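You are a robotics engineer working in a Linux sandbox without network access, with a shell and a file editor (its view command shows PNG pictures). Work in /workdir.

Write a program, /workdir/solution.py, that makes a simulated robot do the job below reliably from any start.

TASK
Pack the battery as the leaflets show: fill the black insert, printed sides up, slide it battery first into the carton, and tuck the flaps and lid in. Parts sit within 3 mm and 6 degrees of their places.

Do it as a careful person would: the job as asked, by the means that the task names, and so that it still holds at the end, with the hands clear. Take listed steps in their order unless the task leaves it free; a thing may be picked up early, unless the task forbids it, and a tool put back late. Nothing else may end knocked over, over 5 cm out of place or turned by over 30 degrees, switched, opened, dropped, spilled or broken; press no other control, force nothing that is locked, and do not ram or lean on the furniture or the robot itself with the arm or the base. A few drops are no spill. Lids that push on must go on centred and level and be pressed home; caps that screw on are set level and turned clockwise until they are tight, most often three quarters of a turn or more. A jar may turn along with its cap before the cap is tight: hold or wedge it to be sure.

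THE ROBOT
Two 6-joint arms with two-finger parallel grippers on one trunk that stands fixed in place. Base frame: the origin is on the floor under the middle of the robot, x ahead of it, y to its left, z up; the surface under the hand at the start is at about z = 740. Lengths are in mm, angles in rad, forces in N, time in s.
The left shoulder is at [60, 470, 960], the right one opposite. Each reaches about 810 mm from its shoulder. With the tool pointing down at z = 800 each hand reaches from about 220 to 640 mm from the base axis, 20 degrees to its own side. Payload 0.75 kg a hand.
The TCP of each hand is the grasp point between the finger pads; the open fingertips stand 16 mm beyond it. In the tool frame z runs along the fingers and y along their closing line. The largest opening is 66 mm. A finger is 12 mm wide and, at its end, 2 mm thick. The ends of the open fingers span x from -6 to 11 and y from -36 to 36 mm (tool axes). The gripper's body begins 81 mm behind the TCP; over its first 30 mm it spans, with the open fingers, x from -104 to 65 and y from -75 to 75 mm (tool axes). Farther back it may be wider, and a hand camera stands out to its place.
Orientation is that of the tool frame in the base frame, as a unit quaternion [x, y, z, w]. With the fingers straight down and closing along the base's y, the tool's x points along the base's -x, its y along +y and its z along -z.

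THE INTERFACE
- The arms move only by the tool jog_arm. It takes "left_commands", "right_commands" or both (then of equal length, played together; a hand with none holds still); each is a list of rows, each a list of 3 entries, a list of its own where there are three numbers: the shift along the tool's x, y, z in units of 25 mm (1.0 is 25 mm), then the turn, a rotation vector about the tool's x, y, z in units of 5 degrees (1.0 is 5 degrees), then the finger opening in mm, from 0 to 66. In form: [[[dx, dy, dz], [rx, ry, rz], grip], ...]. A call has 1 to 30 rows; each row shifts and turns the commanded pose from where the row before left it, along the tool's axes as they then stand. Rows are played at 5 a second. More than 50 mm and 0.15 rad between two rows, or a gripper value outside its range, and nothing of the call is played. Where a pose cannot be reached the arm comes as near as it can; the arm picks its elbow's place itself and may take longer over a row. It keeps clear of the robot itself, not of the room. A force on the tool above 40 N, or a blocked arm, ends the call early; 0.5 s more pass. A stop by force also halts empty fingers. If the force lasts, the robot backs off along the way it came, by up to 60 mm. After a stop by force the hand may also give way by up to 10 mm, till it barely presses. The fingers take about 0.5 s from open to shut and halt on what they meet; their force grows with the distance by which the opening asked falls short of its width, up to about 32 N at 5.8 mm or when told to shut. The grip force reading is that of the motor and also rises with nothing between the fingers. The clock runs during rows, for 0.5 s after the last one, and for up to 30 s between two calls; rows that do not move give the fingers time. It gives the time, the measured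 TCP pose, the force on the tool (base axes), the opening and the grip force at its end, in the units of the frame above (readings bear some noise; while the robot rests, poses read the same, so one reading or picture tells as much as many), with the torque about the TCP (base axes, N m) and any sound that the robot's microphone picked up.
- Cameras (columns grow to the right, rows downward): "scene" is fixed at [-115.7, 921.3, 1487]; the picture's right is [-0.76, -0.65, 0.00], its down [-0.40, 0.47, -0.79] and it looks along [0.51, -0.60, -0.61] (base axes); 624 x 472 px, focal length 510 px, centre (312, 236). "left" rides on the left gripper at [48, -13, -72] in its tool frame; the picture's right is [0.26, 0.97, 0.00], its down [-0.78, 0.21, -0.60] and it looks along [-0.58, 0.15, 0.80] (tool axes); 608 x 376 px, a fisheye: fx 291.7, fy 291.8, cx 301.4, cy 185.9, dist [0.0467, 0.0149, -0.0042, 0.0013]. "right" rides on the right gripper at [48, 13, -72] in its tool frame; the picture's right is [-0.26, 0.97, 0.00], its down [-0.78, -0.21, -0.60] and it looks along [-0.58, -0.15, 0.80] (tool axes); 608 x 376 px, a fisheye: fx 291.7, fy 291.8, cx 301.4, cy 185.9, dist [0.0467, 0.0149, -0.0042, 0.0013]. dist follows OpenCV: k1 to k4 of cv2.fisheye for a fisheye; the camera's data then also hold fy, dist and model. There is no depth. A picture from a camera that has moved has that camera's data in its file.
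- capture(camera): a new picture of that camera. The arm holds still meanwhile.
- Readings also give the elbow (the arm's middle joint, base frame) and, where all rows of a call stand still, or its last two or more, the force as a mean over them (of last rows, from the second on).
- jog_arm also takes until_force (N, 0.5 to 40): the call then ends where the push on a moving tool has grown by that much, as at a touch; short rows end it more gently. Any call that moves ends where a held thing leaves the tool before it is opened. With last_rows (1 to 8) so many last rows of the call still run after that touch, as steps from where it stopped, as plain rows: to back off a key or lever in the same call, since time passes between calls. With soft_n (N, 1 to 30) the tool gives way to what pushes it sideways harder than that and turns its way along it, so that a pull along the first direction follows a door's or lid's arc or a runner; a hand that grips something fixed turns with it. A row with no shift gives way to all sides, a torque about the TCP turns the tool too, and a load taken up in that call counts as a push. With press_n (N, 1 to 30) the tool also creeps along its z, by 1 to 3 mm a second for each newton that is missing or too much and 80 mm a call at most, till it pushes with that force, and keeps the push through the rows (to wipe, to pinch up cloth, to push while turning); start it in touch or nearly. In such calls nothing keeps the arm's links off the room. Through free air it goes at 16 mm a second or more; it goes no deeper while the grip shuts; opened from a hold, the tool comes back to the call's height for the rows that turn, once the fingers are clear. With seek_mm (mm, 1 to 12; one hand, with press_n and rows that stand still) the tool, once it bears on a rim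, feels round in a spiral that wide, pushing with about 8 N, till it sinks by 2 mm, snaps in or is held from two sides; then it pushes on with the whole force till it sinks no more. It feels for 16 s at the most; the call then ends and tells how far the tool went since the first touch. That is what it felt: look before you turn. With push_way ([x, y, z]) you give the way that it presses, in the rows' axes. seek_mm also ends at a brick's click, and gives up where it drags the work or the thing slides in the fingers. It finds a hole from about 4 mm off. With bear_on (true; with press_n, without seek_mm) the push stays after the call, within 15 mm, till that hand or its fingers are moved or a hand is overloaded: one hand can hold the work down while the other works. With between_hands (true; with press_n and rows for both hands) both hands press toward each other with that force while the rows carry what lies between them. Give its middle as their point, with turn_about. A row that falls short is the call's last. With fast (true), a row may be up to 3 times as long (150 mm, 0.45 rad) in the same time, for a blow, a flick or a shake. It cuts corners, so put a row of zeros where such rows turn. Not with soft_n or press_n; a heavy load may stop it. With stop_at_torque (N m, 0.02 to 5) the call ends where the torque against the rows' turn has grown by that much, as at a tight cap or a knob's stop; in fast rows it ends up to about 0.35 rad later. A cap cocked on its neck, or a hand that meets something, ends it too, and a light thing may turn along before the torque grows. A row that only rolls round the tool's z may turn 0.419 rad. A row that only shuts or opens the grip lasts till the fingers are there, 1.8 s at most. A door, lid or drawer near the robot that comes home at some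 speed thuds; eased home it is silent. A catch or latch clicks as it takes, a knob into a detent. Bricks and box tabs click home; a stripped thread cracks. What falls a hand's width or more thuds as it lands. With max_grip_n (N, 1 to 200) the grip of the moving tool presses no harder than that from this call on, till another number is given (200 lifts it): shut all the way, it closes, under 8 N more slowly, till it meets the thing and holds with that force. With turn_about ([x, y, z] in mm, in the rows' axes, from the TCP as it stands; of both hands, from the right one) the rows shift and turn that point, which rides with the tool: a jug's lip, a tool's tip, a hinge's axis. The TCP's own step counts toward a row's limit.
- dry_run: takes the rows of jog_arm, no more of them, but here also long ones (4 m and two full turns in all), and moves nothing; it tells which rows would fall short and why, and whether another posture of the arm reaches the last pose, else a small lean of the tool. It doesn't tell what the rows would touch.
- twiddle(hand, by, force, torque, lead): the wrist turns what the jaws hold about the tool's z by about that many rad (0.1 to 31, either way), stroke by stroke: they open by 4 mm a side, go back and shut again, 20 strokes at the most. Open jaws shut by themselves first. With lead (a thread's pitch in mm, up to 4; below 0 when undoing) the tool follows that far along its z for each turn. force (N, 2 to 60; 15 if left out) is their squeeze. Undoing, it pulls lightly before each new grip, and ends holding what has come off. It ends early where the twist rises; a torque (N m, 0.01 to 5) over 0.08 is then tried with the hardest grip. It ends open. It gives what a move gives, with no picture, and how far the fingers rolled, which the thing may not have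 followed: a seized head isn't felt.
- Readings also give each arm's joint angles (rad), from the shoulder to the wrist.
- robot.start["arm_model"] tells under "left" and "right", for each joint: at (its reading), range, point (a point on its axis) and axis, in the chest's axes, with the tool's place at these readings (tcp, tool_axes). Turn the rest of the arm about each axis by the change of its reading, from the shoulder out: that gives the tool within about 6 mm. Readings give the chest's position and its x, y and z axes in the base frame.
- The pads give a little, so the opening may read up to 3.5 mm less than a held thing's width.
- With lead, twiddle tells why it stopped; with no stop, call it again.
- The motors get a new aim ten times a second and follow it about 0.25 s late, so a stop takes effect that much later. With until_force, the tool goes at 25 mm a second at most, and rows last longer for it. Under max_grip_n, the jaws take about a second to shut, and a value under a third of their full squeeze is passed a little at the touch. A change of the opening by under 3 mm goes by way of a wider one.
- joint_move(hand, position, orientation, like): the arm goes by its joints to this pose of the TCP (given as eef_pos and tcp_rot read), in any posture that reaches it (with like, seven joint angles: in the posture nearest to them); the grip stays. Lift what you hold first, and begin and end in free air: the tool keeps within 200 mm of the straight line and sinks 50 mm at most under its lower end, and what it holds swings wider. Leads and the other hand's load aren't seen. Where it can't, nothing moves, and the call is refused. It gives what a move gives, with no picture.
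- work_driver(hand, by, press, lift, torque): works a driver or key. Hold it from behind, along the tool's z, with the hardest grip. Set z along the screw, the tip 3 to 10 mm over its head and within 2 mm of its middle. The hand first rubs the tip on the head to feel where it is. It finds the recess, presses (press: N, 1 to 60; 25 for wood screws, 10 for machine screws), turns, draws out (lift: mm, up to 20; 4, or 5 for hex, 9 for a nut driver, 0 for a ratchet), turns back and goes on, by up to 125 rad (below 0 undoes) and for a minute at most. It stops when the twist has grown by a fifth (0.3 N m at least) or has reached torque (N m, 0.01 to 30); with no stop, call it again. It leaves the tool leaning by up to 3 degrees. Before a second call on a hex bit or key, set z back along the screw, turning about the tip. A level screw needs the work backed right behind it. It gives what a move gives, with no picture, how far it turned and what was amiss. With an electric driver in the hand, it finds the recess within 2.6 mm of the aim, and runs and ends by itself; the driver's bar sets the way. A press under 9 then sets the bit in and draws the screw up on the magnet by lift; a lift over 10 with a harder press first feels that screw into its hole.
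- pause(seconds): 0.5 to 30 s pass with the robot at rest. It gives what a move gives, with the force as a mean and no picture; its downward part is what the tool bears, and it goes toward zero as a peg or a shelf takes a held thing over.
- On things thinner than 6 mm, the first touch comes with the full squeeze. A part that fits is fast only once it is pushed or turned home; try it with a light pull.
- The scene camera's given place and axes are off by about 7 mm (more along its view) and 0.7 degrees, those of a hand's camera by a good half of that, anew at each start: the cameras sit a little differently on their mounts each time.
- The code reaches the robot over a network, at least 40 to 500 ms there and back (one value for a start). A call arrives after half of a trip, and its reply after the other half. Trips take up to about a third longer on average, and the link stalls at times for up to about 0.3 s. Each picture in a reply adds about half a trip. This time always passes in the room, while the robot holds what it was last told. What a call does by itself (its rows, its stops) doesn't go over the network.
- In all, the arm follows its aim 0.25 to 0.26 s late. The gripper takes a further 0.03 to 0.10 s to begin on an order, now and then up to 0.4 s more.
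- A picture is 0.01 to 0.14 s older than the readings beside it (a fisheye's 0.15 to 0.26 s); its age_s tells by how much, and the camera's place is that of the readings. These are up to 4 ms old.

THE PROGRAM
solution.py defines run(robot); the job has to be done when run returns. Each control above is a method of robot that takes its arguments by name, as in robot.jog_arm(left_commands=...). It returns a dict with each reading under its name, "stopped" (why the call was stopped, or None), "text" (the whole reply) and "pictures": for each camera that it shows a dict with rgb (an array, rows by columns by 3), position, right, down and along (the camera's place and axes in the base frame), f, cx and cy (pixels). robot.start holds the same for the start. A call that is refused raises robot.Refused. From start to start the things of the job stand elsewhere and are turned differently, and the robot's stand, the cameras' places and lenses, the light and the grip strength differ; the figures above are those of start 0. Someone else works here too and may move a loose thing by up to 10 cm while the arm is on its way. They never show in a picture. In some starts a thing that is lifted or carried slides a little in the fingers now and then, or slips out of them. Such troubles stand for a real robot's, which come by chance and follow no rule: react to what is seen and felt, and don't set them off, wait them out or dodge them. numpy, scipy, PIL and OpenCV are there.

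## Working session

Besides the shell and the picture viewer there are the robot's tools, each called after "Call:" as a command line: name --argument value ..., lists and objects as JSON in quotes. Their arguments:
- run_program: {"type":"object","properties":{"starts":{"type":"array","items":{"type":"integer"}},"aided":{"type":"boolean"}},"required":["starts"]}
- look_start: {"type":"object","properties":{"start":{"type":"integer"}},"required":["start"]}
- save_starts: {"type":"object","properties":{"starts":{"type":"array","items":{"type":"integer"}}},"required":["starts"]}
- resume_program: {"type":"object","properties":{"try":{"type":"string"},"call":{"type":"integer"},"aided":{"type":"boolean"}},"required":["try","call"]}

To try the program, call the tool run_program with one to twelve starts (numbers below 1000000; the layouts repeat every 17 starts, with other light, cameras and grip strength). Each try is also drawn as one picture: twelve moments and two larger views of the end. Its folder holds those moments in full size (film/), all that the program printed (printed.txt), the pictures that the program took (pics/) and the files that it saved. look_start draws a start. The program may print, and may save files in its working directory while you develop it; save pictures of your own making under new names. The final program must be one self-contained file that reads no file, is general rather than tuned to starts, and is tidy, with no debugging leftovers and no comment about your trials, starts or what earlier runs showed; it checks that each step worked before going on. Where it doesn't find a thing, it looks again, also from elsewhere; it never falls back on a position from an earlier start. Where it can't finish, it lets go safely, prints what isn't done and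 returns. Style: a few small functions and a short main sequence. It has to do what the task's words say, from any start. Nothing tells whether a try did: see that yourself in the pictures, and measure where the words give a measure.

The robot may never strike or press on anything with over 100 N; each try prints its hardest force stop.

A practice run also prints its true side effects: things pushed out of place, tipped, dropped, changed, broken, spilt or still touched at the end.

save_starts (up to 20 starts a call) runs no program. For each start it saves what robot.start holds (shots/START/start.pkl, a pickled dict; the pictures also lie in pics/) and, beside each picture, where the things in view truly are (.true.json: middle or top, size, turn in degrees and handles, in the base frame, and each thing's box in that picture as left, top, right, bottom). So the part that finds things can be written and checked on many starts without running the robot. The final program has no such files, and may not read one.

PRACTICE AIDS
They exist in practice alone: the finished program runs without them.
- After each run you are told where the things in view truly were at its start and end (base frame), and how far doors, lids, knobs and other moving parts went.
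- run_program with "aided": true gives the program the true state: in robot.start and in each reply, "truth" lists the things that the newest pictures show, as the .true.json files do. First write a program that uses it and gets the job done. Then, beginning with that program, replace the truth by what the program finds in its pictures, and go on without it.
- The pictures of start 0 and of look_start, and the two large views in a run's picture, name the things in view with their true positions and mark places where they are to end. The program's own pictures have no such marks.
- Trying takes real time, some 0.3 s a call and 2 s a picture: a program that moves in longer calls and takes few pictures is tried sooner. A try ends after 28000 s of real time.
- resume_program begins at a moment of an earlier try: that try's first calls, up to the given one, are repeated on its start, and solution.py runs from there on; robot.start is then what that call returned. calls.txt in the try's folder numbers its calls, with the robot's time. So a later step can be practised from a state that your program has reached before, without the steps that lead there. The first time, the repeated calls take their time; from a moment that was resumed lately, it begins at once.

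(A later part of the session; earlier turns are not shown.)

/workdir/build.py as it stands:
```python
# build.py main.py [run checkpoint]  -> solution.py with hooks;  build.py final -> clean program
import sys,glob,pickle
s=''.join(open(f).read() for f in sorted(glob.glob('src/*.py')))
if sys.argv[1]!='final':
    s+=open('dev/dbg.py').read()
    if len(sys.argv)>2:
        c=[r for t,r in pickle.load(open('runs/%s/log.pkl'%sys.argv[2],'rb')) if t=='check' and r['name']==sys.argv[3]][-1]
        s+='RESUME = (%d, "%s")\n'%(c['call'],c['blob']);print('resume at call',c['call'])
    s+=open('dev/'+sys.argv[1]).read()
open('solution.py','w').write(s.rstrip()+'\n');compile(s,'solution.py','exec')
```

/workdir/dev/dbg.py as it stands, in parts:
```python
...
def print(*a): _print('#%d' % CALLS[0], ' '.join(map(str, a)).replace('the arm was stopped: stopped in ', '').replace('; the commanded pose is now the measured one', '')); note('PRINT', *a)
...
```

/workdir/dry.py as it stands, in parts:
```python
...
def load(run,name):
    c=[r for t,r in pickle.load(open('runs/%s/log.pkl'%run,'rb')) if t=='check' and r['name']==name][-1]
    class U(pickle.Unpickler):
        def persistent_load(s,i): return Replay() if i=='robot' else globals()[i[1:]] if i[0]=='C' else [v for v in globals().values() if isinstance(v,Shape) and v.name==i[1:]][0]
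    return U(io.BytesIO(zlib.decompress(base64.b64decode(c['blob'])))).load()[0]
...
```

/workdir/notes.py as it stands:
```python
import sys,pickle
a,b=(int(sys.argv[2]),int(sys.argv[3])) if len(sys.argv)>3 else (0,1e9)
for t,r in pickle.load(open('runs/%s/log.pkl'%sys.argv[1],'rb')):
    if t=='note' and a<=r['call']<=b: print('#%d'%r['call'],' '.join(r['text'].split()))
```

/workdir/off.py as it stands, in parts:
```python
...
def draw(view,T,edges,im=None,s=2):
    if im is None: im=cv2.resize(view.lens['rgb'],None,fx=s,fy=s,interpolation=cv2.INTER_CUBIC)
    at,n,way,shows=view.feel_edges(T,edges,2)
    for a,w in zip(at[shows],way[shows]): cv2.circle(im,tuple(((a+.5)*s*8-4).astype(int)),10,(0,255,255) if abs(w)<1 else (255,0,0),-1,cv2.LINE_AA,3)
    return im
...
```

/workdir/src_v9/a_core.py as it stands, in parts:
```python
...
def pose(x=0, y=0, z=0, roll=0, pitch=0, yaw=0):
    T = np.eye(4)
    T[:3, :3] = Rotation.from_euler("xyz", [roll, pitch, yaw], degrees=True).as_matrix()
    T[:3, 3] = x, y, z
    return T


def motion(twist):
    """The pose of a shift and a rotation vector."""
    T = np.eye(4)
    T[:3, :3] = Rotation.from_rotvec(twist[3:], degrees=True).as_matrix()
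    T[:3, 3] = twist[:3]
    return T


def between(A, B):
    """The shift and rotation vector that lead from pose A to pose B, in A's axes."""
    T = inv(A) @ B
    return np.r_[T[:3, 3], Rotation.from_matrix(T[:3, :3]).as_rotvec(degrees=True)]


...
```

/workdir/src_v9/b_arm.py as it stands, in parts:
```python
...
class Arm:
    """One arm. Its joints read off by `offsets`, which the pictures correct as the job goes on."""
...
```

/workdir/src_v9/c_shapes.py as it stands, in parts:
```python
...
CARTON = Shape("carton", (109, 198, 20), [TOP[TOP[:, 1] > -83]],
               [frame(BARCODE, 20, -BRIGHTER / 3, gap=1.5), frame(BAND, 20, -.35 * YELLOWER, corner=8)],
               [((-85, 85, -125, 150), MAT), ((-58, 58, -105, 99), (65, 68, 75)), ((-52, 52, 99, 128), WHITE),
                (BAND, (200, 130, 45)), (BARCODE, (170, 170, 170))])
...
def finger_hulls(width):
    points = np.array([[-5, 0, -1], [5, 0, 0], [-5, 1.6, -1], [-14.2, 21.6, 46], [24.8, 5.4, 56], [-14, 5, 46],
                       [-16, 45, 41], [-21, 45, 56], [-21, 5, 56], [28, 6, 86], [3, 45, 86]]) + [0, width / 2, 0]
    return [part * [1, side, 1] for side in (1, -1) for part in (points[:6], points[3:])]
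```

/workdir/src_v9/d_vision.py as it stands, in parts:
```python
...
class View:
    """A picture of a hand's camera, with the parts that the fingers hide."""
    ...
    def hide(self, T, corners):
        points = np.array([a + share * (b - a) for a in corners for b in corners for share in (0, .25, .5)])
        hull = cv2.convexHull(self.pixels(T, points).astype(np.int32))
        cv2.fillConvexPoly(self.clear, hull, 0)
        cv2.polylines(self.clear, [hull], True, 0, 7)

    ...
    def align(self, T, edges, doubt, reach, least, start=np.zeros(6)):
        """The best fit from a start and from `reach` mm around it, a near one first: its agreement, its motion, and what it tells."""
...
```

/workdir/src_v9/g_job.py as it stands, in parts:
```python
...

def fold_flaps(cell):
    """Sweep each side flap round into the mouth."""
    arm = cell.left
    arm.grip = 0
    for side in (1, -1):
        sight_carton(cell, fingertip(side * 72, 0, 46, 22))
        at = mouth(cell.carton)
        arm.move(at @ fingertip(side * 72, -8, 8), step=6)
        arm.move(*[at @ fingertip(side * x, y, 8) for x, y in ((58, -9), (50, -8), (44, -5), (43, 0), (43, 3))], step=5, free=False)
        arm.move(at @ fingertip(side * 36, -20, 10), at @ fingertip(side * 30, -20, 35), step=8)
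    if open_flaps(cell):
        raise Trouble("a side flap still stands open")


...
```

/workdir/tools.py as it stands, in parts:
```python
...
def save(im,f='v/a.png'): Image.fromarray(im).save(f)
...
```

```bash
cd /workdir && ls runs/087_start69/pics | sort -n | tail -20; tail -60 runs/087_start69/calls.txt | cut -c1-150; python3 - <<'E'
import glob,cv2,numpy as np
P=sorted(glob.glob('runs/087_start69/pics/*.png'),key=lambda p:int(p.split('/')[-1].split('_')[0]))[-14:-5]
ims=[]
for p in P:
    im=cv2.imread(p);cv2.putText(im,p.split('/')[-1],(4,14),0,.5,(0,255,255),1);ims.append(im)
cv2.imwrite('v/a.png',np.vstack([np.hstack(ims[i:i+3]) for i in (0,3,6)]))
E
```

```text
303_left.json
303_left.png
311_left.json
311_left.png
316_left.json
316_left.png
324_left.json
324_left.png
330_left.json
330_left.png
337_left.json
337_left.png
343_left.json
343_left.png
351_left.json
351_left.png
356_left.json
356_left.png
364_left.json
364_left.png
261 493.7 s jog_arm
262 493.9 s capture
263 497.1 s jog_arm
264 502.2 s jog_arm
265 506.2 s jog_arm
266 511.1 s jog_arm
267 514.3 s jog_arm
268 520.8 s jog_arm
269 521.0 s capture
270 522.9 s jog_arm
271 523.9 s joint_move
272 525.6 s jog_arm
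273 532.1 s jog_arm
274 532.4 s capture
275 535.4 s jog_arm
276 540.5 s jog_arm
277 544.5 s jog_arm
278 549.4 s jog_arm
279 552.6 s jog_arm
280 559.1 s jog_arm
281 559.4 s capture
282 561.4 s jog_arm
283 562.3 s joint_move
284 564.1 s jog_arm
285 570.6 s jog_arm
286 570.9 s capture
287 574.1 s jog_arm
288 579.5 s jog_arm
289 583.7 s jog_arm
290 588.7 s jog_arm
291 591.8 s jog_arm
292 598.4 s jog_arm
293 598.6 s capture
294 600.5 s jog_arm
295 601.5 s joint_move
296 603.3 s jog_arm
297 609.9 s jog_arm
298 610.1 s capture
299 613.4 s jog_arm
300 618.5 s jog_arm
301 622.5 s jog_arm
302 627.5 s jog_arm
303 630.6 s jog_arm
304 637.2 s jog_arm
305 637.4 s capture
306 639.3 s jog_arm
307 640.3 s joint_move
308 642.0 s jog_arm
309 648.6 s jog_arm
310 648.8 s capture
311 652.0 s jog_arm
312 657.2 s jog_arm
313 661.1 s jog_arm
314 666.1 s jog_arm
315 669.2 s jog_arm
316 675.8 s jog_arm
317 676.1 s capture
318 677.9 s jog_arm
319 678.9 s joint_move
320 680.6 s jog_arm
```

View /workdir/v/a.png

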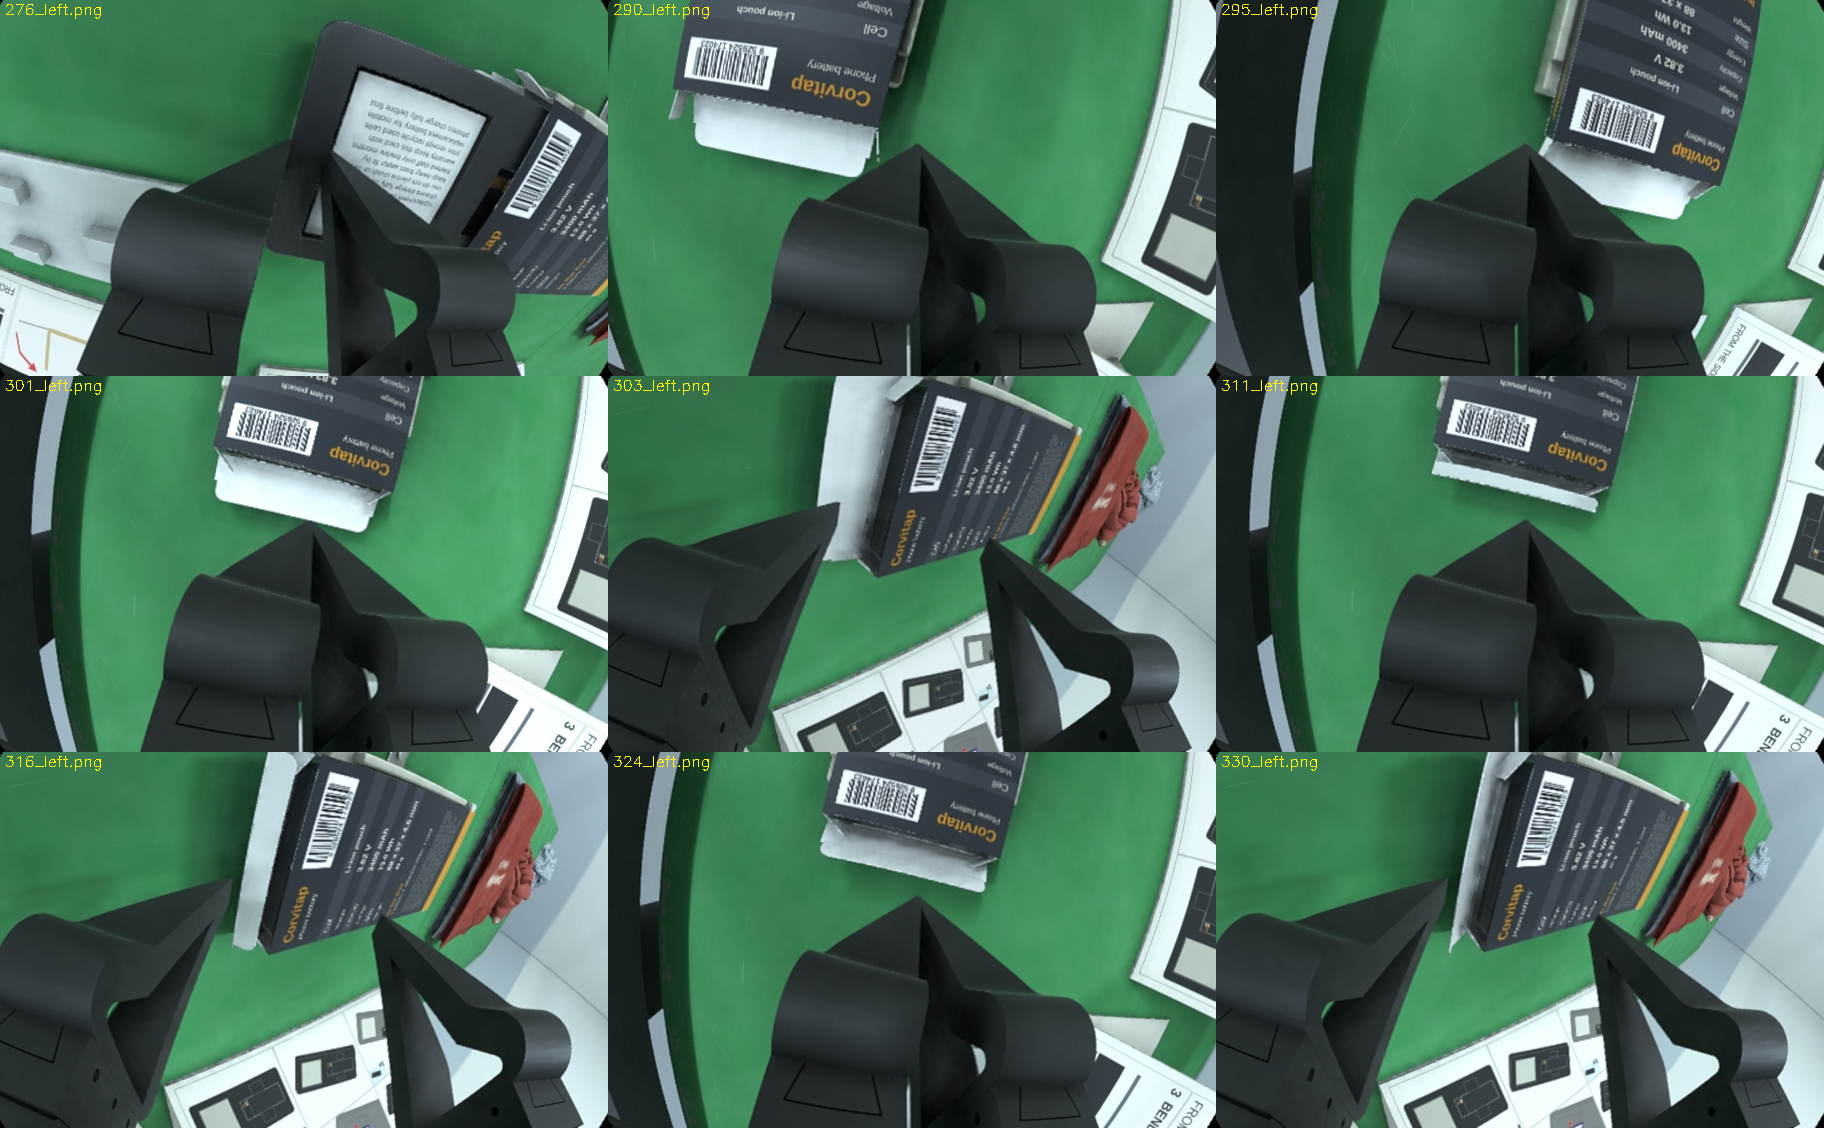

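```bash
cd /workdir && python3 build.py z1.py && cat dev/z1.py
```

```text
_run = run
def run(robot):
    _run(robot)
    if robot.start.get('truth'):
        try: contents(robot, 'END')
        except Exception as e: _print('no end truth', e)
run = guarded(run)
```

Call:
run_program --starts '[69,71,75]' --aided true

```text
start 69: the program ran to its end; ended at 507 s after 255 calls; force stops 0; side effects: none; picture: runs/088_start69/film.png
truly, at the start (base frame, mm): pocket insert middle [335.0, 31.0, 747.0], turned -99.0 degrees; replacement battery middle [479.0, 58.0, 762.0], turned -88.0 degrees; warranty booklet middle [487.0, -132.0, 761.0], turned -88.0 degrees; adhesive strip pack middle [453.0, -43.0, 761.0], turned -88.0 degrees; adhesive strip pack middle [513.0, -41.0, 761.0], turned -88.0 degrees; open battery carton middle [370.0, 340.0, 780.0], turned 180.0 degrees; tuck tongue middle [370.0, 216.0, 768.0], turned to 80.0 degrees (shut -20.0, open 90.0); carton lid middle [370.0, 231.0, 769.0], turned to 100.0 degrees (shut 0.0, open 175.0); dust flap middle [426.0, 232.0, 781.0], turned to 105.0 degrees (shut 0.0, open 150.0); parts rest middle [483.0, -32.0, 750.0], turned -88.0 degrees; white cell nest middle [525.0, -438.0, 746.0], turned -90.0 degrees; leaflet middle [675.0, -81.0, 873.0], turned -88.0 degrees; blue cell nest middle [525.0, -523.0, 746.0], turned -90.0 degrees; slim sample battery middle [675.0, -447.0, 762.0], turned 0.0 degrees
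truly, at the end (base frame, mm): open battery carton middle [369.0, 340.0, 780.0], turned 180.0 degrees; tuck tongue middle [369.0, 243.0, 788.0], turned to -7.4 degrees (shut -20.0, open 90.0); carton lid middle [369.0, 238.0, 780.0], turned to 11.6 degrees (shut 0.0, open 175.0); white cell nest middle [525.0, -438.0, 746.0], turned -90.0 degrees; blue cell nest middle [525.0, -523.0, 746.0], turned -90.0 degrees; yellow cell nest middle [525.0, -608.0, 746.0], turned -90.0 degrees; slim sample battery middle [675.0, -447.0, 762.0], turned 0.0 degrees; short sample battery middle [675.0, -525.0, 762.0], turned 0.0 degrees; cell rest middle [675.0, -525.0, 750.0], turned -90.0 degrees; leaflet middle [736.0, 385.0, 873.0], turned -91.0 degrees; folded red t-shirt middle [420.0, 798.0, 769.0], turned -89.0 degrees; long sample battery middle [675.0, -603.0, 762.0], turned 0.0 degrees
truly, parts that move: tuck tongue turns from -20 (shut) to 90 (open) degrees: 80 at the start, -25 to 80.1 on the way, -7.4 at the end; carton lid turns from 0 (shut) to 175 (open) degrees: 100 at the start, -0 to 100.2 on the way, 11.6 at the end; dust flap turns from 0 (shut) to 150 (open) degrees: 105 at the start, 105 to 105 on the way, 105 at the end; dust flap turns from 0 (shut) to 150 (open) degrees: 105 at the start, -0 to 105 on the way, 5.7 at the end; dust flap turns from 0 (shut) to 150 (open) degrees: 105 at the start, 105 to 105 on the way, 105 at the end; dust flap turns from 0 (shut) to 150 (open) degrees: 105 at the start, -0 to 105 on the way, 5.7 at the end; dust flap turns from 0 (shut) to 150 (open) degrees: 105 at the start, 105 to 105 on the way, 105 at the end; dust flap turns from 0 (shut) to 150 (open) degrees: 1.7 at the start, 1.7 to 1.7 on the way, 1.7 at the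 end
#253 The battery is packed.
END insert [370.0, 339.0, 779.0] -91.0 0 | batt [-39.   0.   9.] y0 t0 | book [50.  1.  8.] y0 t0

start 71: the program ran to its end; ended at 691 s after 333 calls; force stops 0; side effects: none; picture: runs/088_start71/film.png
truly, at the start (base frame, mm): pocket insert middle [255.0, 59.0, 747.0], turned -95.0 degrees; replacement battery middle [392.0, 47.0, 762.0], turned -79.0 degrees; warranty booklet middle [430.0, -139.0, 761.0], turned -79.0 degrees; adhesive strip pack middle [383.0, -57.0, 761.0], turned -79.0 degrees; adhesive strip pack middle [441.0, -45.0, 761.0], turned -79.0 degrees; open battery carton middle [320.0, 340.0, 780.0], turned 180.0 degrees; dust flap middle [376.0, 232.0, 781.0], turned to 105.0 degrees (shut 0.0, open 150.0); dust flap middle [264.0, 232.0, 781.0], turned to 105.0 degrees (shut 0.0, open 150.0); tuck tongue middle [320.0, 216.0, 768.0], turned to 80.0 degrees (shut -20.0, open 90.0); carton lid middle [320.0, 231.0, 769.0], turned to 100.0 degrees (shut 0.0, open 175.0); parts rest middle [410.0, -41.0, 750.0], turned -79.0 degrees; leaflet middle [672.0, -74.0, 873.0], turned -90.0 degrees; white cell nest middle [475.0, -438.0, 746.0], turned -90.0 degrees; blue cell nest middle [475.0, -523.0, 746.0], turned -90.0 degrees; leaflet middle [655.0, 375.0, 873.0], turned -82.0 degrees
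truly, at the end (base frame, mm): open battery carton middle [319.0, 340.0, 780.0], turned 180.0 degrees; tuck tongue middle [319.0, 244.0, 788.0], turned to -7.4 degrees (shut -20.0, open 90.0); carton lid middle [319.0, 238.0, 780.0], turned to 11.5 degrees (shut 0.0, open 175.0); white cell nest middle [475.0, -438.0, 746.0], turned -90.0 degrees; blue cell nest middle [475.0, -523.0, 746.0], turned -90.0 degrees; yellow cell nest middle [475.0, -608.0, 746.0], turned -90.0 degrees; leaflet middle [655.0, 375.0, 873.0], turned -82.0 degrees; slim sample battery middle [625.0, -447.0, 762.0], turned 0.0 degrees; short sample battery middle [625.0, -525.0, 762.0], turned 0.0 degrees; cell rest middle [625.0, -525.0, 750.0], turned -90.0 degrees; long sample battery middle [625.0, -603.0, 762.0], turned 0.0 degrees; folded red t-shirt middle [370.0, 798.0, 769.0], turned -89.0 degrees; folded grey t-shirt middle [366.0, 788.0, 749.0], turned -91.0 degrees
truly, parts that move: dust flap turns from 0 (shut) to 150 (open) degrees: 105 at the start, 105 to 105 on the way, 105 at the end; dust flap turns from 0 (shut) to 150 (open) degrees: 105 at the start, 105 to 105 on the way, 105 at the end; tuck tongue turns from -20 (shut) to 90 (open) degrees: 80 at the start, -25 to 80.1 on the way, -7.4 at the end; carton lid turns from 0 (shut) to 175 (open) degrees: 100 at the start, -0 to 100.4 on the way, 11.5 at the end; dust flap turns from 0 (shut) to 150 (open) degrees: 105 at the start, 5.7 to 105 on the way, 5.7 at the end; dust flap turns from 0 (shut) to 150 (open) degrees: 105 at the start, 105 to 105 on the way, 105 at the end; dust flap turns from 0 (shut) to 150 (open) degrees: 105 at the start, 105 to 105 on the way, 105 at the end; dust flap turns from 0 (shut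) to 150 (open) degrees: 105 at the start, -0 to 105 on the way, 5.7 at the end
#80 Trying again: the strip pack does not lie in its pocket
#102 Trying again: the strip pack had to be nudged
#147 Trying again: the strip pack does not lie in its pocket
#331 The battery is packed.
END insert [318.0, 339.0, 779.0] -90.0 0 | batt [-40.   0.   9.] y0 t0 | book [51.  0.  8.] y0 t0

start 75: the program ran to its end; ended at 513 s after 247 calls; force stops 0; side effects: none; picture: runs/088_start75/film.png
truly, at the start (base frame, mm): pocket insert middle [237.0, 213.0, 747.0], turned -111.0 degrees; replacement battery middle [449.0, 155.0, 762.0], turned -88.0 degrees; warranty booklet middle [457.0, -35.0, 761.0], turned -88.0 degrees; adhesive strip pack middle [423.0, 53.0, 761.0], turned -88.0 degrees; adhesive strip pack middle [483.0, 56.0, 761.0], turned -88.0 degrees; open battery carton middle [320.0, 490.0, 780.0], turned 180.0 degrees; dust flap middle [376.0, 382.0, 781.0], turned to 105.0 degrees (shut 0.0, open 150.0); leaflet middle [549.0, 523.0, 873.0], turned -97.0 degrees; tuck tongue middle [320.0, 366.0, 768.0], turned to 80.0 degrees (shut -20.0, open 90.0); carton lid middle [320.0, 381.0, 769.0], turned to 100.0 degrees (shut 0.0, open 175.0); dust flap middle [264.0, 382.0, 781.0], turned to 105.0 degrees (shut 0.0, open 150.0); parts rest middle [452.0, 65.0, 750.0], turned -88.0 degrees; leaflet middle [656.0, 64.0, 873.0], turned -86.0 degrees; white cell nest middle [475.0, -288.0, 746.0], turned -90.0 degrees
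truly, at the end (base frame, mm): open battery carton middle [320.0, 490.0, 780.0], turned 180.0 degrees; tuck tongue middle [320.0, 394.0, 788.0], turned to -7.2 degrees (shut -20.0, open 90.0); carton lid middle [320.0, 388.0, 780.0], turned to 11.3 degrees (shut 0.0, open 175.0); leaflet middle [549.0, 523.0, 873.0], turned -97.0 degrees; yellow cell nest middle [475.0, -458.0, 746.0], turned -90.0 degrees; blue cell nest middle [475.0, -373.0, 746.0], turned -90.0 degrees; white cell nest middle [475.0, -288.0, 746.0], turned -90.0 degrees; long sample battery middle [625.0, -453.0, 762.0], turned 0.0 degrees; short sample battery middle [625.0, -375.0, 762.0], turned 0.0 degrees; cell rest middle [625.0, -375.0, 750.0], turned -90.0 degrees; slim sample battery middle [625.0, -297.0, 762.0], turned 0.0 degrees
truly, parts that move: dust flap turns from 0 (shut) to 150 (open) degrees: 105 at the start, 1.7 to 105 on the way, 5.6 at the end; tuck tongue turns from -20 (shut) to 90 (open) degrees: 80 at the start, -25 to 80 on the way, -7.2 at the end; carton lid turns from 0 (shut) to 175 (open) degrees: 100 at the start, -0 to 100.2 on the way, 11.3 at the end; dust flap turns from 0 (shut) to 150 (open) degrees: 105 at the start, -0 to 105 on the way, 5.6 at the end; dust flap turns from 0 (shut) to 150 (open) degrees: 105 at the start, 5.6 to 105 on the way, 5.6 at the end; dust flap turns from 0 (shut) to 150 (open) degrees: 105 at the start, -0 to 105 on the way, 43.9 at the end; dust flap turns from 0 (shut) to 150 (open) degrees: 105 at the start, 105 to 105 on the way, 105 at the end; dust flap turns from 0 (shut) to 150 (open) degrees: 105 at the start, 105 to 105 on the way, 105 at the end
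#245 The battery is packed.
END insert [321.0, 489.0, 779.0] -89.0 0 | batt [-41.   1.   9.] y0 t0 | book [50.  0.  8.] y0 t0
```

```bash
cd /workdir && python3 notes.py 088_start69 225 255 | cut -c1-200 | grep -v fingers; echo; python3 notes.py 088_start71 30 150 | cut -c1-200 | grep -v "fingers\|rest" | head -80; cat sf.py
```

```text
#233 track l carton True 0.93 124/131 [-0.97 -0.48 -0.79 0.06 0.14 -0.27]
#235 jog_arm ['heard: thud']
#238 track l carton True 0.89 146/157 [-0.37 -1.27 0.08 0.25 0.14 0.21]
#240 jog_arm ['heard: thud']
#243 track l carton True 1.00 120/120 [ 0.54 0.31 -0.09 0.05 -0.03 0.15]
#245 track l carton True 0.95 192/196 [ 0.37 0.38 -0.51 0.21 -0.14 0.42]
#247 jog_arm ['heard: thud']
#249 jog_arm ['heard: thud, thud']
#252 track l carton True 1.00 118/118 [-0.47 -0.68 0.3 0.07 0.11 -0.48]
#252 band (np.float64(-5.5), np.float64(0.0))
#253 PRINT The battery is packed.

#30 GRASP left insert level [247.15 59.19 739.7 0.01 0. -94.97] grip [12.3 10. 10.03 0. 10. 90. ] got [12.28 10.35 9.84]
#32 hold insert w 16.0 1.00 99/99 [ 0.17 0.63 0.05 -0.34 0.44 0.11] hand [12.05 9.63 9.95 -0.51 9.61 89.84]
#34 hold insert w 16.0 0.83 91/99 [-0.25 0.43 0.05 -0.25 -0.1 -0.12] hand [12.3 9.18 9.92 -0.4 9.37 89.98]
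#39 track l insert True 0.92 142/151 [-0.79 -0.8 -0.2 -0.07 0.05 -0.3 ]
#44 track r insert True 1.00 194/194 [ 14.84 4.51 -11.45 0.32 -3.58 1.84]
#46 track r insert True 1.00 162/162 [-0.44 1.82 1.05 -0.42 0.09 -0.32]
#48 track r strip pack True 0.78 126/146 [-0.07 0.7 1.26 -0.27 0.08 0.17]
#50 track r strip pack True 0.78 122/146 [-0.93 0.28 0.3 -0.05 0.01 -0.02]
#55 settle 3 [-0.03 0.59 0.79] [-0.17 0.3 -0.43]
#57 GRASP right strip pack level [382.79 -53.49 760.79 0. 0. -78.07] grip [ 0. 0. -0.16 0. 20. 0. ] got [ 0.3 -0. -0.87]
#59 hold strip pack w 25.5 1.00 112/121 [ 0.31 -0.1 0.76 0.05 -0.41 -0.26] hand [-0.01 0.1 -1.63 -0.27 20.37 0.04]
#61 hold strip pack w 25.5 1.00 119/121 [-0.01 -0.01 0.44 -0.18 -0. 0.16] hand [ 0. 0.11 -2.07 -0.08 20.38 -0.05]
#61 track r insert True 1.00 80/80 [ 3.21 1.09 -2.14 -0.11 -0.16 -0.26]
#63 hold strip pack w 25.5 1.00 118/121 [ 0.04 -0.01 -0.15 0.06 -0.18 -0.01] hand [-0.05 0.12 -1.91 -0.14 20.56 -0.06]
#63 track r insert True 1.00 74/75 [-0.43 1.53 1.42 0.25 0.09 -0.43]
#73 settle 9 [ 0.16 -0.11 0.04] [-0.07 -0.13 0.57]
#77 track r insert True 1.00 120/120 [ 0.1 -2.29 -0.61 -0.12 -0.09 -1.17]
#77 misfit strip pack False [-0.01 0.13 1.28 -1.81 -4.07 -0.01] 1.00 145/146
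#80 PRINT Trying again: the strip pack does not lie in its pocket
#81 track l carton True 0.97 116/118 [ 5.29 2.9 -2.78 -0.09 -0.45 0.17]
#85 track l insert True 1.00 194/194 [ 5.54 3.67 4.23 0.33 -0.72 0.19]
#85 track l strip pack True 1.00 146/146 [ 0.17 -0.1 0.18 -0.02 -0.01 0.07]
#85 track l strip pack True 1.00 146/146 [-0.01 0.01 0.17 -0.02 -0.01 0. ]
#85 ADOPT strip pack True [272.06 -68.53 746.48 -1.15 1.7 -80.25] -> [271.99 -68.71 744.08 0. -0. -80.19] level
#85 track l insert True 1.00 194/194 [-0.39 0.63 -0.11 0.01 -0.07 0.08]
#85 misfit strip pack False [-0.13 0.41 1.55 -0.31 1. -0.79] 1.00 146/146
#87 track l insert True 1.00 241/241 [-0.07 0.61 0.31 -0.08 0.06 0.12]
#87 track l strip pack True 0.96 144/146 [ 0.21 -0.26 0.67 -1.69 0.43 0.2 ]
#87 track l strip pack True 0.96 144/146 [-0.06 0. 0.43 -0.03 -0.01 -0.01]
#87 track l strip pack True 0.96 144/146 [ 0.05 0.03 0.28 -0.02 -0. -0. ]
#87 ADOPT strip pack True [271.88 -68.95 744.76 -1.44 0.4 -79.99] -> [271.91 -68.86 744.23 -0. 0. -80. ] level
#92 track r insert True 1.00 162/162 [-1.02 -2.32 1.52 -1.42 0.51 0.2 ]
#92 track r strip pack True 0.78 126/146 [ 0.13 0.08 -0.17 0.02 0.01 0.16]
#102 PRINT Trying again: the strip pack had to be nudged
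#103 track l carton True 0.96 121/124 [ 3.22 1.63 -2.81 -0.14 -0.44 -0.29]
#107 track l insert True 1.00 194/194 [ 0.09 2.93 3.65 0.3 -0.65 -0.11]
#107 track l strip pack True 1.00 146/146 [ 0.04 -0.05 0.06 -0.01 -0. 0.1 ]
#107 track l strip pack True 1.00 146/146 [-0. 0.01 0.05 -0.01 -0. -0.01]
#107 ADOPT strip pack True [271.01 -67.39 744.9 -0.4 1.93 -79.72] -> [270.97 -67.44 744.03 -0. -0. -79.63] level
#107 track l insert True 1.00 194/194 [-0.35 0.22 -0.12 0.02 -0.09 -0.04]
#107 misfit strip pack True [-1.25 -1.16 0.56 -0.18 0.85 -0.25] 1.00 146/146
#112 track r strip pack True 0.92 142/146 [-0.54 0.19 1.03 0.19 -0.02 0.53]
#114 track r strip pack True 0.82 131/146 [ 0.31 -0.06 -0.05 -0.02 -0. 0.03]
#129 settle 13 [0.35 1.21 1.56] [ 0.21 0.41 -0.09]
#131 GRASP right strip pack level [443.75 -41.28 760.62 -0. 0. -78.07] grip [ 0. 0. -0.97 0. 10. 0. ] got [-1.02 0.01 -0.6 ]
#133 hold strip pack w 25.3 1.00 122/122 [ 0.88 -0.09 0.58 0.15 -1.14 -0.25] hand [-1.92 0.09 -1.14 -0.16 11.32 -0.14]
#135 hold strip pack w 25.3 0.94 116/122 [ 0.19 -0.04 -0.34 -0.03 0.43 -0.03] hand [-2.11 0.13 -0.82 -0.13 10.89 -0.1 ]
#135 track r insert True 1.00 94/94 [ 0.57 0.82 -1.62 0.02 -0.14 -0.46]
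#137 hold strip pack w 25.3 1.00 117/121 [ 0.05 0.07 0.23 -0.08 -0.11 0.08] hand [-2.16 0.06 -1.04 -0.05 11. -0.16]
#137 track r insert True 1.00 80/80 [-0.18 0.82 0.87 0.14 0.11 -0.42]
#140 settle 2 [-0.17 0.11 0.35] [-0.11 0.05 -0.3 ]
#144 track r insert True 1.00 119/119 [ 0.04 -0.5 -0.37 0.09 -0.04 0.07]
#144 misfit strip pack False [-0.66 -1.7 -0.02 -3.17 -4.64 0.39] 0.93 110/120
#144 track r insert True 1.00 119/119 [-0.01 -0.03 -0.03 0.09 -0.02 0.03]
#144 misfit strip pack False [-0.21 0.27 0.35 -1.49 -3.55 0.28] 1.00 145/146
#147 PRINT Trying again: the strip pack does not lie in its pocket
#148 track l carton True 0.97 125/127 [ 1.2 0.66 -0.93 0.01 -0.15 0.01]
# sf.py run:call ... : pictures with the last fit of each shape
from off import *
import sys
SH={s.name:s for s in (INSERT,REST,STRIP,BOOKLET,BATTERY,CARTON)};ims=[];s=1
for a in sys.argv[1:]:
    if ':' not in a: s=float(a);continue
    run,n=a.split(':');run=run.replace('_','_start');n=int(n);L=pickle.load(open('runs/%s/log.pkl'%run,'rb'))
    r=[r for t,r in L if t=='pic' and r['call']<=n][-1];n=r['call']
    arm=Arm(Rb,r['side']);arm.camera=r['camera'];v=View(arm,r['picture'])
    for h in finger_hulls(r['width']): v.hide(inv(arm.camera),h)
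    im=cv2.resize((255*(r['picture']['rgb']/255.)**.7).astype(np.uint8),None,fx=s,fy=s,interpolation=cv2.INTER_CUBIC)
    for f in {f['shape']:f for t,f in L if t=='fit' and f['call']==n}.values(): draw(v,f['T'],SH[f['shape']].edges,im,s)
    cv2.putText(im,'%s #%d'%(run,n),(3,14),0,.5,(255,255,0));ims.append(im)
save(tile(ims,max(1,int(2/s+.3))))
```

```bash
cd /workdir && cat off.py; cat runs/087_start69/pics/303_left.json | head -40 | tr -d '\n ' ; echo; ls runs/087_start69 runs/088_start69
```

```text
# offline helpers
from tools import pickle,save,tile,zoom,plot
import glob
for f in('a_core','b_arm','c_shapes','d_vision'): exec(open('src/%s.py'%f).read())
np.set_printoptions(precision=2,suppress=True,linewidth=200)
class Rb: start=pickle.load(open('/workdir/shots/0/start.pkl','rb'))
def pics(run): return [r for t,r in pickle.load(open('runs/%s/log.pkl'%run,'rb')) if t=='pic']
def mount(arm,view):
    T=inv(arm.camera);tw,known,met,shown=view.align(T,finger_edges(arm.width),arm.camera_doubt,min(24,2+8*arm.camera_doubt[0,0]**.5))
    if met>.5*shown: arm.camera=inv(T@motion(tw));arm.camera_doubt=inv(inv(arm.camera_doubt)+known)
    return tw,met,shown
def mkview(arm,r,cal=False):
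    if hasattr(arm,'last'): arm.travel+=norm(between(links(arm.side,arm.last)[-1],links(arm.side,r['q'])[-1])*[1,1,1,3,3,3])
    arm.last=arm.q=r['q'];arm.width=r['width'];v=View(arm,r['picture'])
    if cal: v.cal=mount(arm,v)
    for h in finger_hulls(arm.width): v.hide(inv(arm.camera),h)
    return v
NAMES={'insert':'pocket insert','parts rest':'parts rest','strip pack':'adhesive strip pack','booklet':'warranty booklet','battery':'replacement battery','carton':'open battery carton'}
def truths(P):
    T={}
    for r in P:
        for t in r['truth'] or []:
            if 'yaw' in t and not any(norm(u[:2,3]-t['centre'][:2])<3 for u in T.get(t['name'],[])): T.setdefault(t['name'],[]).append(pose(*t['centre'][:2],740 if t['name']=='parts rest' else t['foot_top_z'][0],yaw=t['yaw']))
    return T
def draw(view,T,edges,im=None,s=2):
    if im is None: im=cv2.resize(view.lens['rgb'],None,fx=s,fy=s,interpolation=cv2.INTER_CUBIC)
    at,n,way,shows=view.feel_edges(T,edges,2)
    for a,w in zip(at[shows],way[shows]): cv2.circle(im,tuple(((a+.5)*s*8-4).astype(int)),10,(0,255,255) if abs(w)<1 else (255,0,0),-1,cv2.LINE_AA,3)
    return im
for f in sorted(glob.glob('src/[e-z]_*.py')): exec(open(f).read())
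class Replay(Rb):
    def capture(s,camera): return {'pictures':{camera:s.r['picture']}}
def relook(cell,r):
    arm=getattr(cell,r['side']);cell.robot.r=r
    if hasattr(arm,'last'): arm.travel+=norm(between(links(arm.side,arm.last)[-1],links(arm.side,r['q'])[-1])*[1,1,1,3,3,3])
    arm.last=arm.q=r['q'];arm.width=r['width'];return cell.look(arm)
Replay.joint_move=lambda s,**k: Rb.start
{"position":[326.4,162.9,888.5],"right":[-0.2591,0.7635,0.5917],"down":[0.8292,-0.1383,0.5416],"along":[0.4954,0.6309,-0.5972],"f":291.7,"cx":301.4,"cy":185.9,"fy":291.8,"dist":[0.0467,0.0149,-0.0042,0.0013],"model":"fisheye","age_s":0.229}
runs/087_start69:
calls.txt
film
film.png
pics
printed.txt
solution.py

runs/088_start69:
calls.txt
film
film.png
log.pkl
pics
printed.txt
solution.py
```

```bash
cd /workdir && cat > t70.py <<'E'
from off import *
import json,sys
L=pickle.load(open('runs/088_start69/log.pkl','rb'));cam=[r for t,r in L if t=='pic' and r['side']=='left'][-1]['camera']
M=pose(0,99,0,yaw=180);finger=pose(roll=38)@pose(0,29,0);ims=[]
for run,n in (('087',303),('087',316),('087',330)):
    j=json.load(open('runs/%s_start69/pics/%d_left.json'%(run,n)));j['rgb']=cv2.imread('runs/%s_start69/pics/%d_left.png'%(run,n))[...,::-1].copy()
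    arm=Arm(Rb,'left');arm.camera=cam;v=View(arm,j)
    for h in finger_hulls(58): v.hide(inv(cam),h)
    T=inv(M@pose(0,-40,35)@finger@cam)
    for doubt in (np.diag([15,15,2,.5,.5,8])**2,np.diag([15,15,8,3,3,8])**2):
        fit,tw,known=v.align(T,CARTON.edges,doubt,12,45)
        hand=inv(M)@inv(T@motion(tw))@inv(cam)@inv(finger)
        print(n,'%.2f'%fit,tw,hand[:3,3],between(np.eye(4),hand)[3:],np.sqrt(np.diag(inv(known+inv(doubt)))))
    ims.append(draw(v,T@motion(tw),CARTON.edges))
save(np.vstack([im[:500,300:] for im in ims[:2]]))
E
python3 t70.py
```

```text
303 0.80 [0.68 2.68 1.86 0.39 0.47 0.1 ] [  0.72 -37.54  32.22] [ 0.39  0.47 -0.1 ] [0.12 0.4  0.21 0.07 0.2  0.11]
303 0.78 [0.66 2.61 1.82 0.38 0.57 0.07] [  0.8  -37.61  32.26] [ 0.38  0.57 -0.07] [0.12 0.42 0.22 0.07 0.22 0.11]
316 0.82 [ 0.65  8.45  3.44 -0.95 -0.07  1.07] [ -1.83 -31.    33.71] [-0.95 -0.07 -1.07] [0.26 0.42 0.25 0.09 0.21 0.15]
316 0.83 [ 0.69  8.48  3.5  -0.97 -0.12  1.09] [ -1.85 -30.96  33.71] [-0.97 -0.12 -1.09] [0.26 0.45 0.27 0.09 0.23 0.15]
330 0.77 [1.31 2.63 0.86 0.45 0.06 0.1 ] [  1.1  -37.64  33.07] [ 0.45  0.06 -0.1 ] [0.12 0.4  0.21 0.07 0.2  0.11]
330 0.77 [1.32 2.69 0.88 0.46 0.05 0.1 ] [  1.11 -37.59  33.01] [ 0.46  0.05 -0.1 ] [0.12 0.43 0.22 0.07 0.22 0.11]
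```

View /workdir/v/a.png

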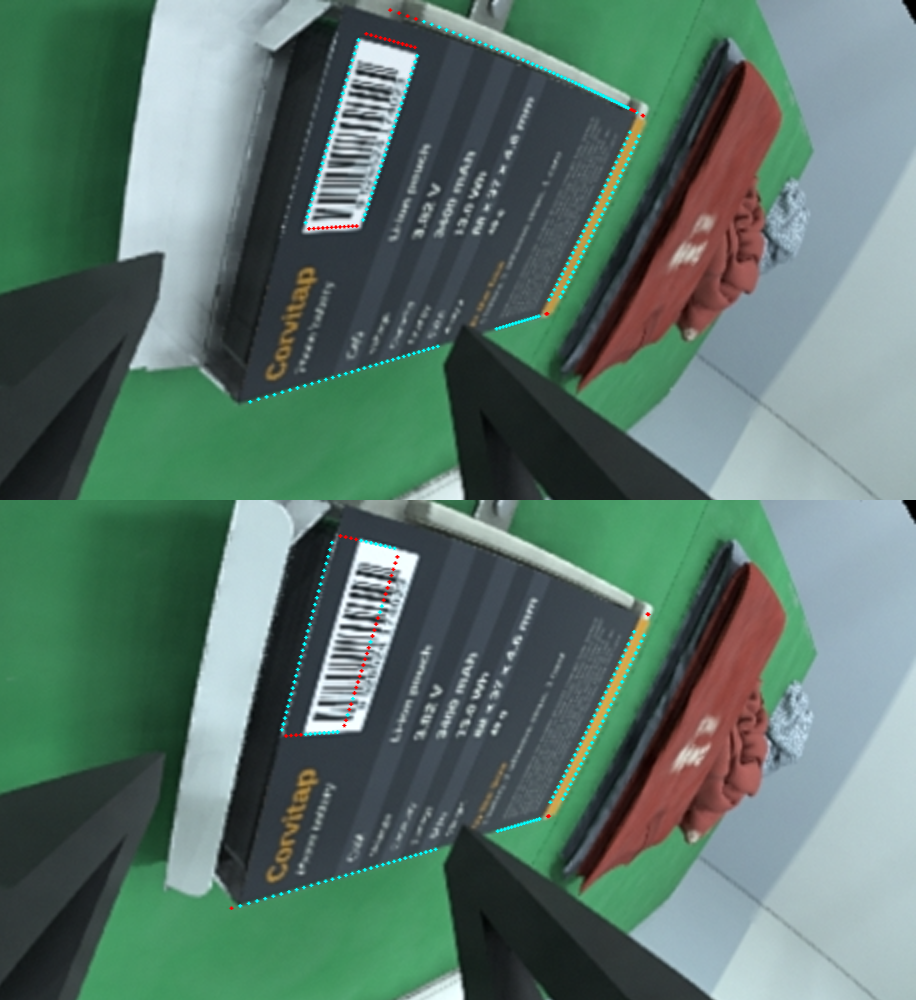

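```bash
cd /workdir && cat > t71.py <<'E'
from off import *
import sys,re
for run in sorted(glob.glob('runs/079_*')+glob.glob('runs/080_*')+glob.glob('runs/084_*')+glob.glob('runs/086_*')+glob.glob('runs/088_*')):
    try: L=pickle.load(open(run+'/log.pkl','rb'))
    except Exception: continue
    c=[r['call'] for t,r in L if t=='check' and r['name']=='fold_flaps']
    if not c: continue
    N=[(r['call'],r['text']) for t,r in L if t=='note' and r['call']>c[0] and 'track l carton' in r['text']]
    print(run[5:].replace('start',''),' | '.join('%d %s %s'%(n,s.split()[4],np.array(s.split('[')[1][:-1].split(),float)[:3].round(1)) for n,s in N[:5]))
E
python3 t71.py
```

```text
079_1008 225 0.90 [-2.6  0.2 -1. ] | 230 0.71 [ 1.1 -1.5 -0.1] | 235 0.97 [ 0.4 -0.3 -0.5] | 237 0.93 [1.4 0.3 1. ] | 244 0.98 [-1.  -0.9  0.5]
079_1036 207 0.95 [-1.1  0.7 -0.6] | 212 0.80 [ 1.4 -1.5 -0. ] | 217 1.00 [ 0.1 -0.4 -0. ] | 220 0.95 [-0.1  0.5  0.6] | 228 1.00 [-0.6 -0.4  0.2]
079_1053 229 0.75 [-2.   0.7 -1. ] | 234 0.85 [ 1.5 -1.7  0.4] | 239 1.00 [-0.3  0.6 -0.5] | 242 0.94 [0.4 0.4 0. ] | 250 1.00 [-0.3 -1.   0. ]
079_1064 216 0.78 [-1.8  0.3  0.3] | 221 1.00 [ 1.7 -2.5  0.3] | 226 1.00 [-0.3  0.9  0.1] | 228 0.93 [ 0.1 -0.3  0. ] | 235 0.98 [0.  0.7 0.3]
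079_61 227 1.00 [ 0.3  0.2 -0.9] | 232 0.77 [-0.1 -0.2  1. ] | 237 1.00 [ 0.2 -0.1 -0.4] | 239 0.93 [ 0.   0.6 -0.5] | 246 1.00 [ 0.2 -0.9  0.4]
079_67 204 0.72 [-1.7  0.7 -1.6] | 209 0.96 [ 2.  -1.6 -0.3] | 214 1.00 [-1.2  0.2  0. ] | 217 0.77 [2.1 1.  1.4] | 225 1.00 [-2.1 -1.3 -1. ]
080_2000 291 0.97 [-0.4  1.2 -1.2] | 296 0.97 [ 0.6 -1.6  0.7] | 301 0.95 [ 0.5  0.4 -0.2] | 303 0.85 [1.1 1.3 0.3] | 310 0.94 [-0.8 -1.1 -0.1]
080_2001 235 0.92 [-2.2  0.5  0.3] | 240 0.75 [ 1.4 -1.  -0.7] | 245 1.00 [ 0.4 -0.   0.3] | 247 0.93 [0.2 0.4 0.2] | 254 1.00 [-0.4 -1.   0.4]
080_2003 253 0.85 [-1.1  0.5  0.2] | 258 0.72 [ 0.7 -2.8  0.8] | 263 1.00 [ 1.2  0.9 -0.7] | 265 0.95 [0.6 0.6 0.4] | 272 1.00 [-0.6 -0.2  0. ]
080_2004 269 0.85 [0.6 0.1 0.7] | 274 0.84 [ 0.8 -0.6 -0.5] | 279 0.97 [-0.3  0.   0.6] | 281 0.94 [ 1.6  1.3 -0.2] | 288 0.95 [-1.3 -1.4  0.2]
080_2006 233 0.96 [-0.8  1.2  1.1] | 238 0.94 [ 1.4 -1.5 -0.7] | 243 1.00 [ 0.5  0.1 -0.5] | 245 0.78 [0.2 1.3 2.4] | 252 1.00 [-0.7 -1.  -0.5]
080_2007 233 1.00 [-0.3  0.2 -1.2] | 238 0.99 [-0.6 -0.3  0.6] | 243 1.00 [ 0.2 -0.7 -0. ] | 245 0.93 [0.7 1.2 0. ] | 252 0.98 [ 0.  -0.5  0.1]
080_2008 274 0.80 [0.1 0.2 0. ] | 279 0.79 [ 0.1 -0.8 -0.1] | 284 0.95 [ 1.  -0.3  0.2] | 286 0.93 [ 0.7  0.2 -0.5] | 293 0.92 [-0.4  0.5  0.1]
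080_2012 248 1.00 [ 0.5  0.7 -0.5] | 253 1.00 [ 0.4 -1.6  0.2] | 258 1.00 [-0.4  1.4 -0.4] | 260 0.93 [ 0.9 -1.1  0.5] | 267 1.00 [-0.4  1.   0.4]
080_2015 285 0.95 [-2.3  0.2 -1.3] | 290 0.95 [ 0.6 -1.4  0.2] | 295 1.00 [0.  0.1 0.3] | 297 0.91 [1.2 0.3 0.2] | 304 1.00 [-1.1 -0.5 -0.9]
084_2023 288 0.91 [-1.2  0.9  1. ] | 293 0.91 [ 1.   0.  -0.9] | 298 1.00 [ 0.3 -0.6  0.9] | 300 0.92 [0.7 1.1 0. ] | 307 0.98 [-0.4 -1.3 -0. ]
084_2024 467 0.74 [-0.3 -1.5 -1.6] | 472 0.85 [-0.2  0.9  0.7] | 477 1.00 [ 0.5 -0.6  0.5] | 479 0.93 [ 0.1  0.7 -0.4] | 486 0.98 [-0.3 -1.4 -0.4]
084_2025 410 0.97 [-0.5  0.8 -0.5] | 415 0.91 [ 1.2 -0.7  0.3] | 420 1.00 [ 0.  -0.2  0. ] | 422 0.95 [ 1.6  0.4 -0.3] | 429 1.00 [-1.4  0.  -0.4]
084_2026 248 0.89 [-0.2  0.6 -1.2] | 253 0.96 [-0.6 -0.5 -0.4] | 258 1.00 [ 0.3 -0.2  0.3] | 260 0.94 [ 0.8  0.5 -0.1] | 267 1.00 [-0.8 -0.7 -0. ]
084_2032 380 0.78 [-2.4 -0.4 -0.4] | 385 0.78 [ 1.1 -1.8  0.2] | 390 0.92 [-0.8 -0.  -0.1] | 392 0.93 [ 0.6  0.6 -0.6] | 399 0.90 [-0.4 -0.2  0.3]
084_2037 376 0.97 [-2.9  0.6  1.2] | 381 0.81 [ 2.4 -2.   0.6] | 386 0.95 [ 0.1 -0.2 -0.1] | 388 0.94 [ 0.7  1.1 -0.9] | 395 0.98 [-0.5 -0.8  0.7]
086_2040 420 0.70 [-3.8  0.8 -1.4] | 425 0.78 [ 1.5 -1.1 -0.7] | 430 1.00 [0.1 0.1 0. ] | 432 0.76 [2.4 2.2 2. ] | 439 1.00 [-1.4 -2.4 -1.5]
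086_2041 451 0.93 [-0.9 -0.3 -0.4] | 456 0.89 [-0.6  0.6  0.6] | 461 1.00 [ 0.9 -1.1 -0.1] | 463 0.96 [ 0.7  0.9 -0.7] | 470 1.00 [-0.4 -0.6 -0.3]
086_2042 375 0.92 [-1.2  1.3 -0.1] | 380 0.78 [ 1.2 -2.2 -0.3] | 385 0.95 [0.2 0.2 0.2] | 387 0.94 [ 1.2  0.3 -1.1] | 394 0.97 [-1.4 -0.4  0.3]
086_2043 341 0.82 [-0.   0.9  0.1] | 346 0.75 [ 0.1 -0.6 -0.8] | 351 1.00 [ 0.8 -0.2  0.1] | 353 0.93 [ 0.3  0.6 -0.1] | 360 1.00 [-0.5 -0.8  0. ]
086_2044 358 0.92 [-0.8  1.3 -0.7] | 363 0.71 [ 0.4 -1.9  0.6] | 368 1.00 [-0.4  0.6 -0.1] | 370 0.97 [1.8 0.2 0.5] | 377 1.00 [-0.6 -0.6 -0.1]
086_2045 418 0.89 [-1.9 -0.4 -0.5] | 423 0.77 [ 0.3 -0.7 -0.2] | 428 1.00 [ 1.2 -0.9  0.2] | 430 0.92 [ 0.   1.  -0.1] | 437 1.00 [-0.5 -1.  -0.4]
086_2046 371 0.84 [-0.2  0.5 -0.6] | 376 0.78 [-0.5 -1.2  0.7] | 381 1.00 [ 0.7  0.2 -0.6] | 383 0.94 [ 1.  -0.7  0. ] | 390 1.00 [-1.1  0.3 -0. ]
086_2047 428 0.87 [-1.3  0.3  0.3] | 433 0.75 [ 0.6 -1.4 -0.2] | 438 0.98 [ 1.1  0.1 -0.2] | 440 0.92 [-0.4  0.3  0.6] | 447 0.95 [-0.2 -0.2 -0.2]
088_69 233 0.93 [-1.  -0.5 -0.8] | 238 0.89 [-0.4 -1.3  0.1] | 243 1.00 [ 0.5  0.3 -0.1] | 245 0.95 [ 0.4  0.4 -0.5] | 252 1.00 [-0.5 -0.7  0.3]
088_71 311 0.94 [-0.3  1.7  0. ] | 316 0.97 [ 0.9 -0.4 -0.5] | 321 1.00 [ 0.2 -0.3  0.2] | 323 0.97 [ 0.8  0.5 -0.4] | 330 1.00 [-0.4 -0.4  0.6]
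088_75 225 0.90 [-1.7  0.2 -0.1] | 230 0.86 [ 1.5 -0.9 -0.5] | 235 1.00 [ 0.8 -0.4 -0. ] | 237 0.93 [0.2 0.3 0.8] | 244 1.00 [-0.9 -0.2  0.1]
```

```bash
cd /workdir && python3 sf.py 1.5 086_2040:432 086_2040:420 086_2040:425 079_67:217 086_2044:363 088_69:245; python3 -c "
import cv2;print(cv2.imread('/workdir/v/a.png').shape)"
```

```text
(3384, 912, 3)
```

```bash
cd /workdir && python3 -c "
import cv2,numpy as np
a=cv2.imread('v/a.png');T=[a[i*564:i*564+380] for i in range(6)]
cv2.imwrite('v/b.png',np.vstack([np.hstack(T[i:i+2]) for i in (0,2,4)]))"
```

```text
(no output)
```

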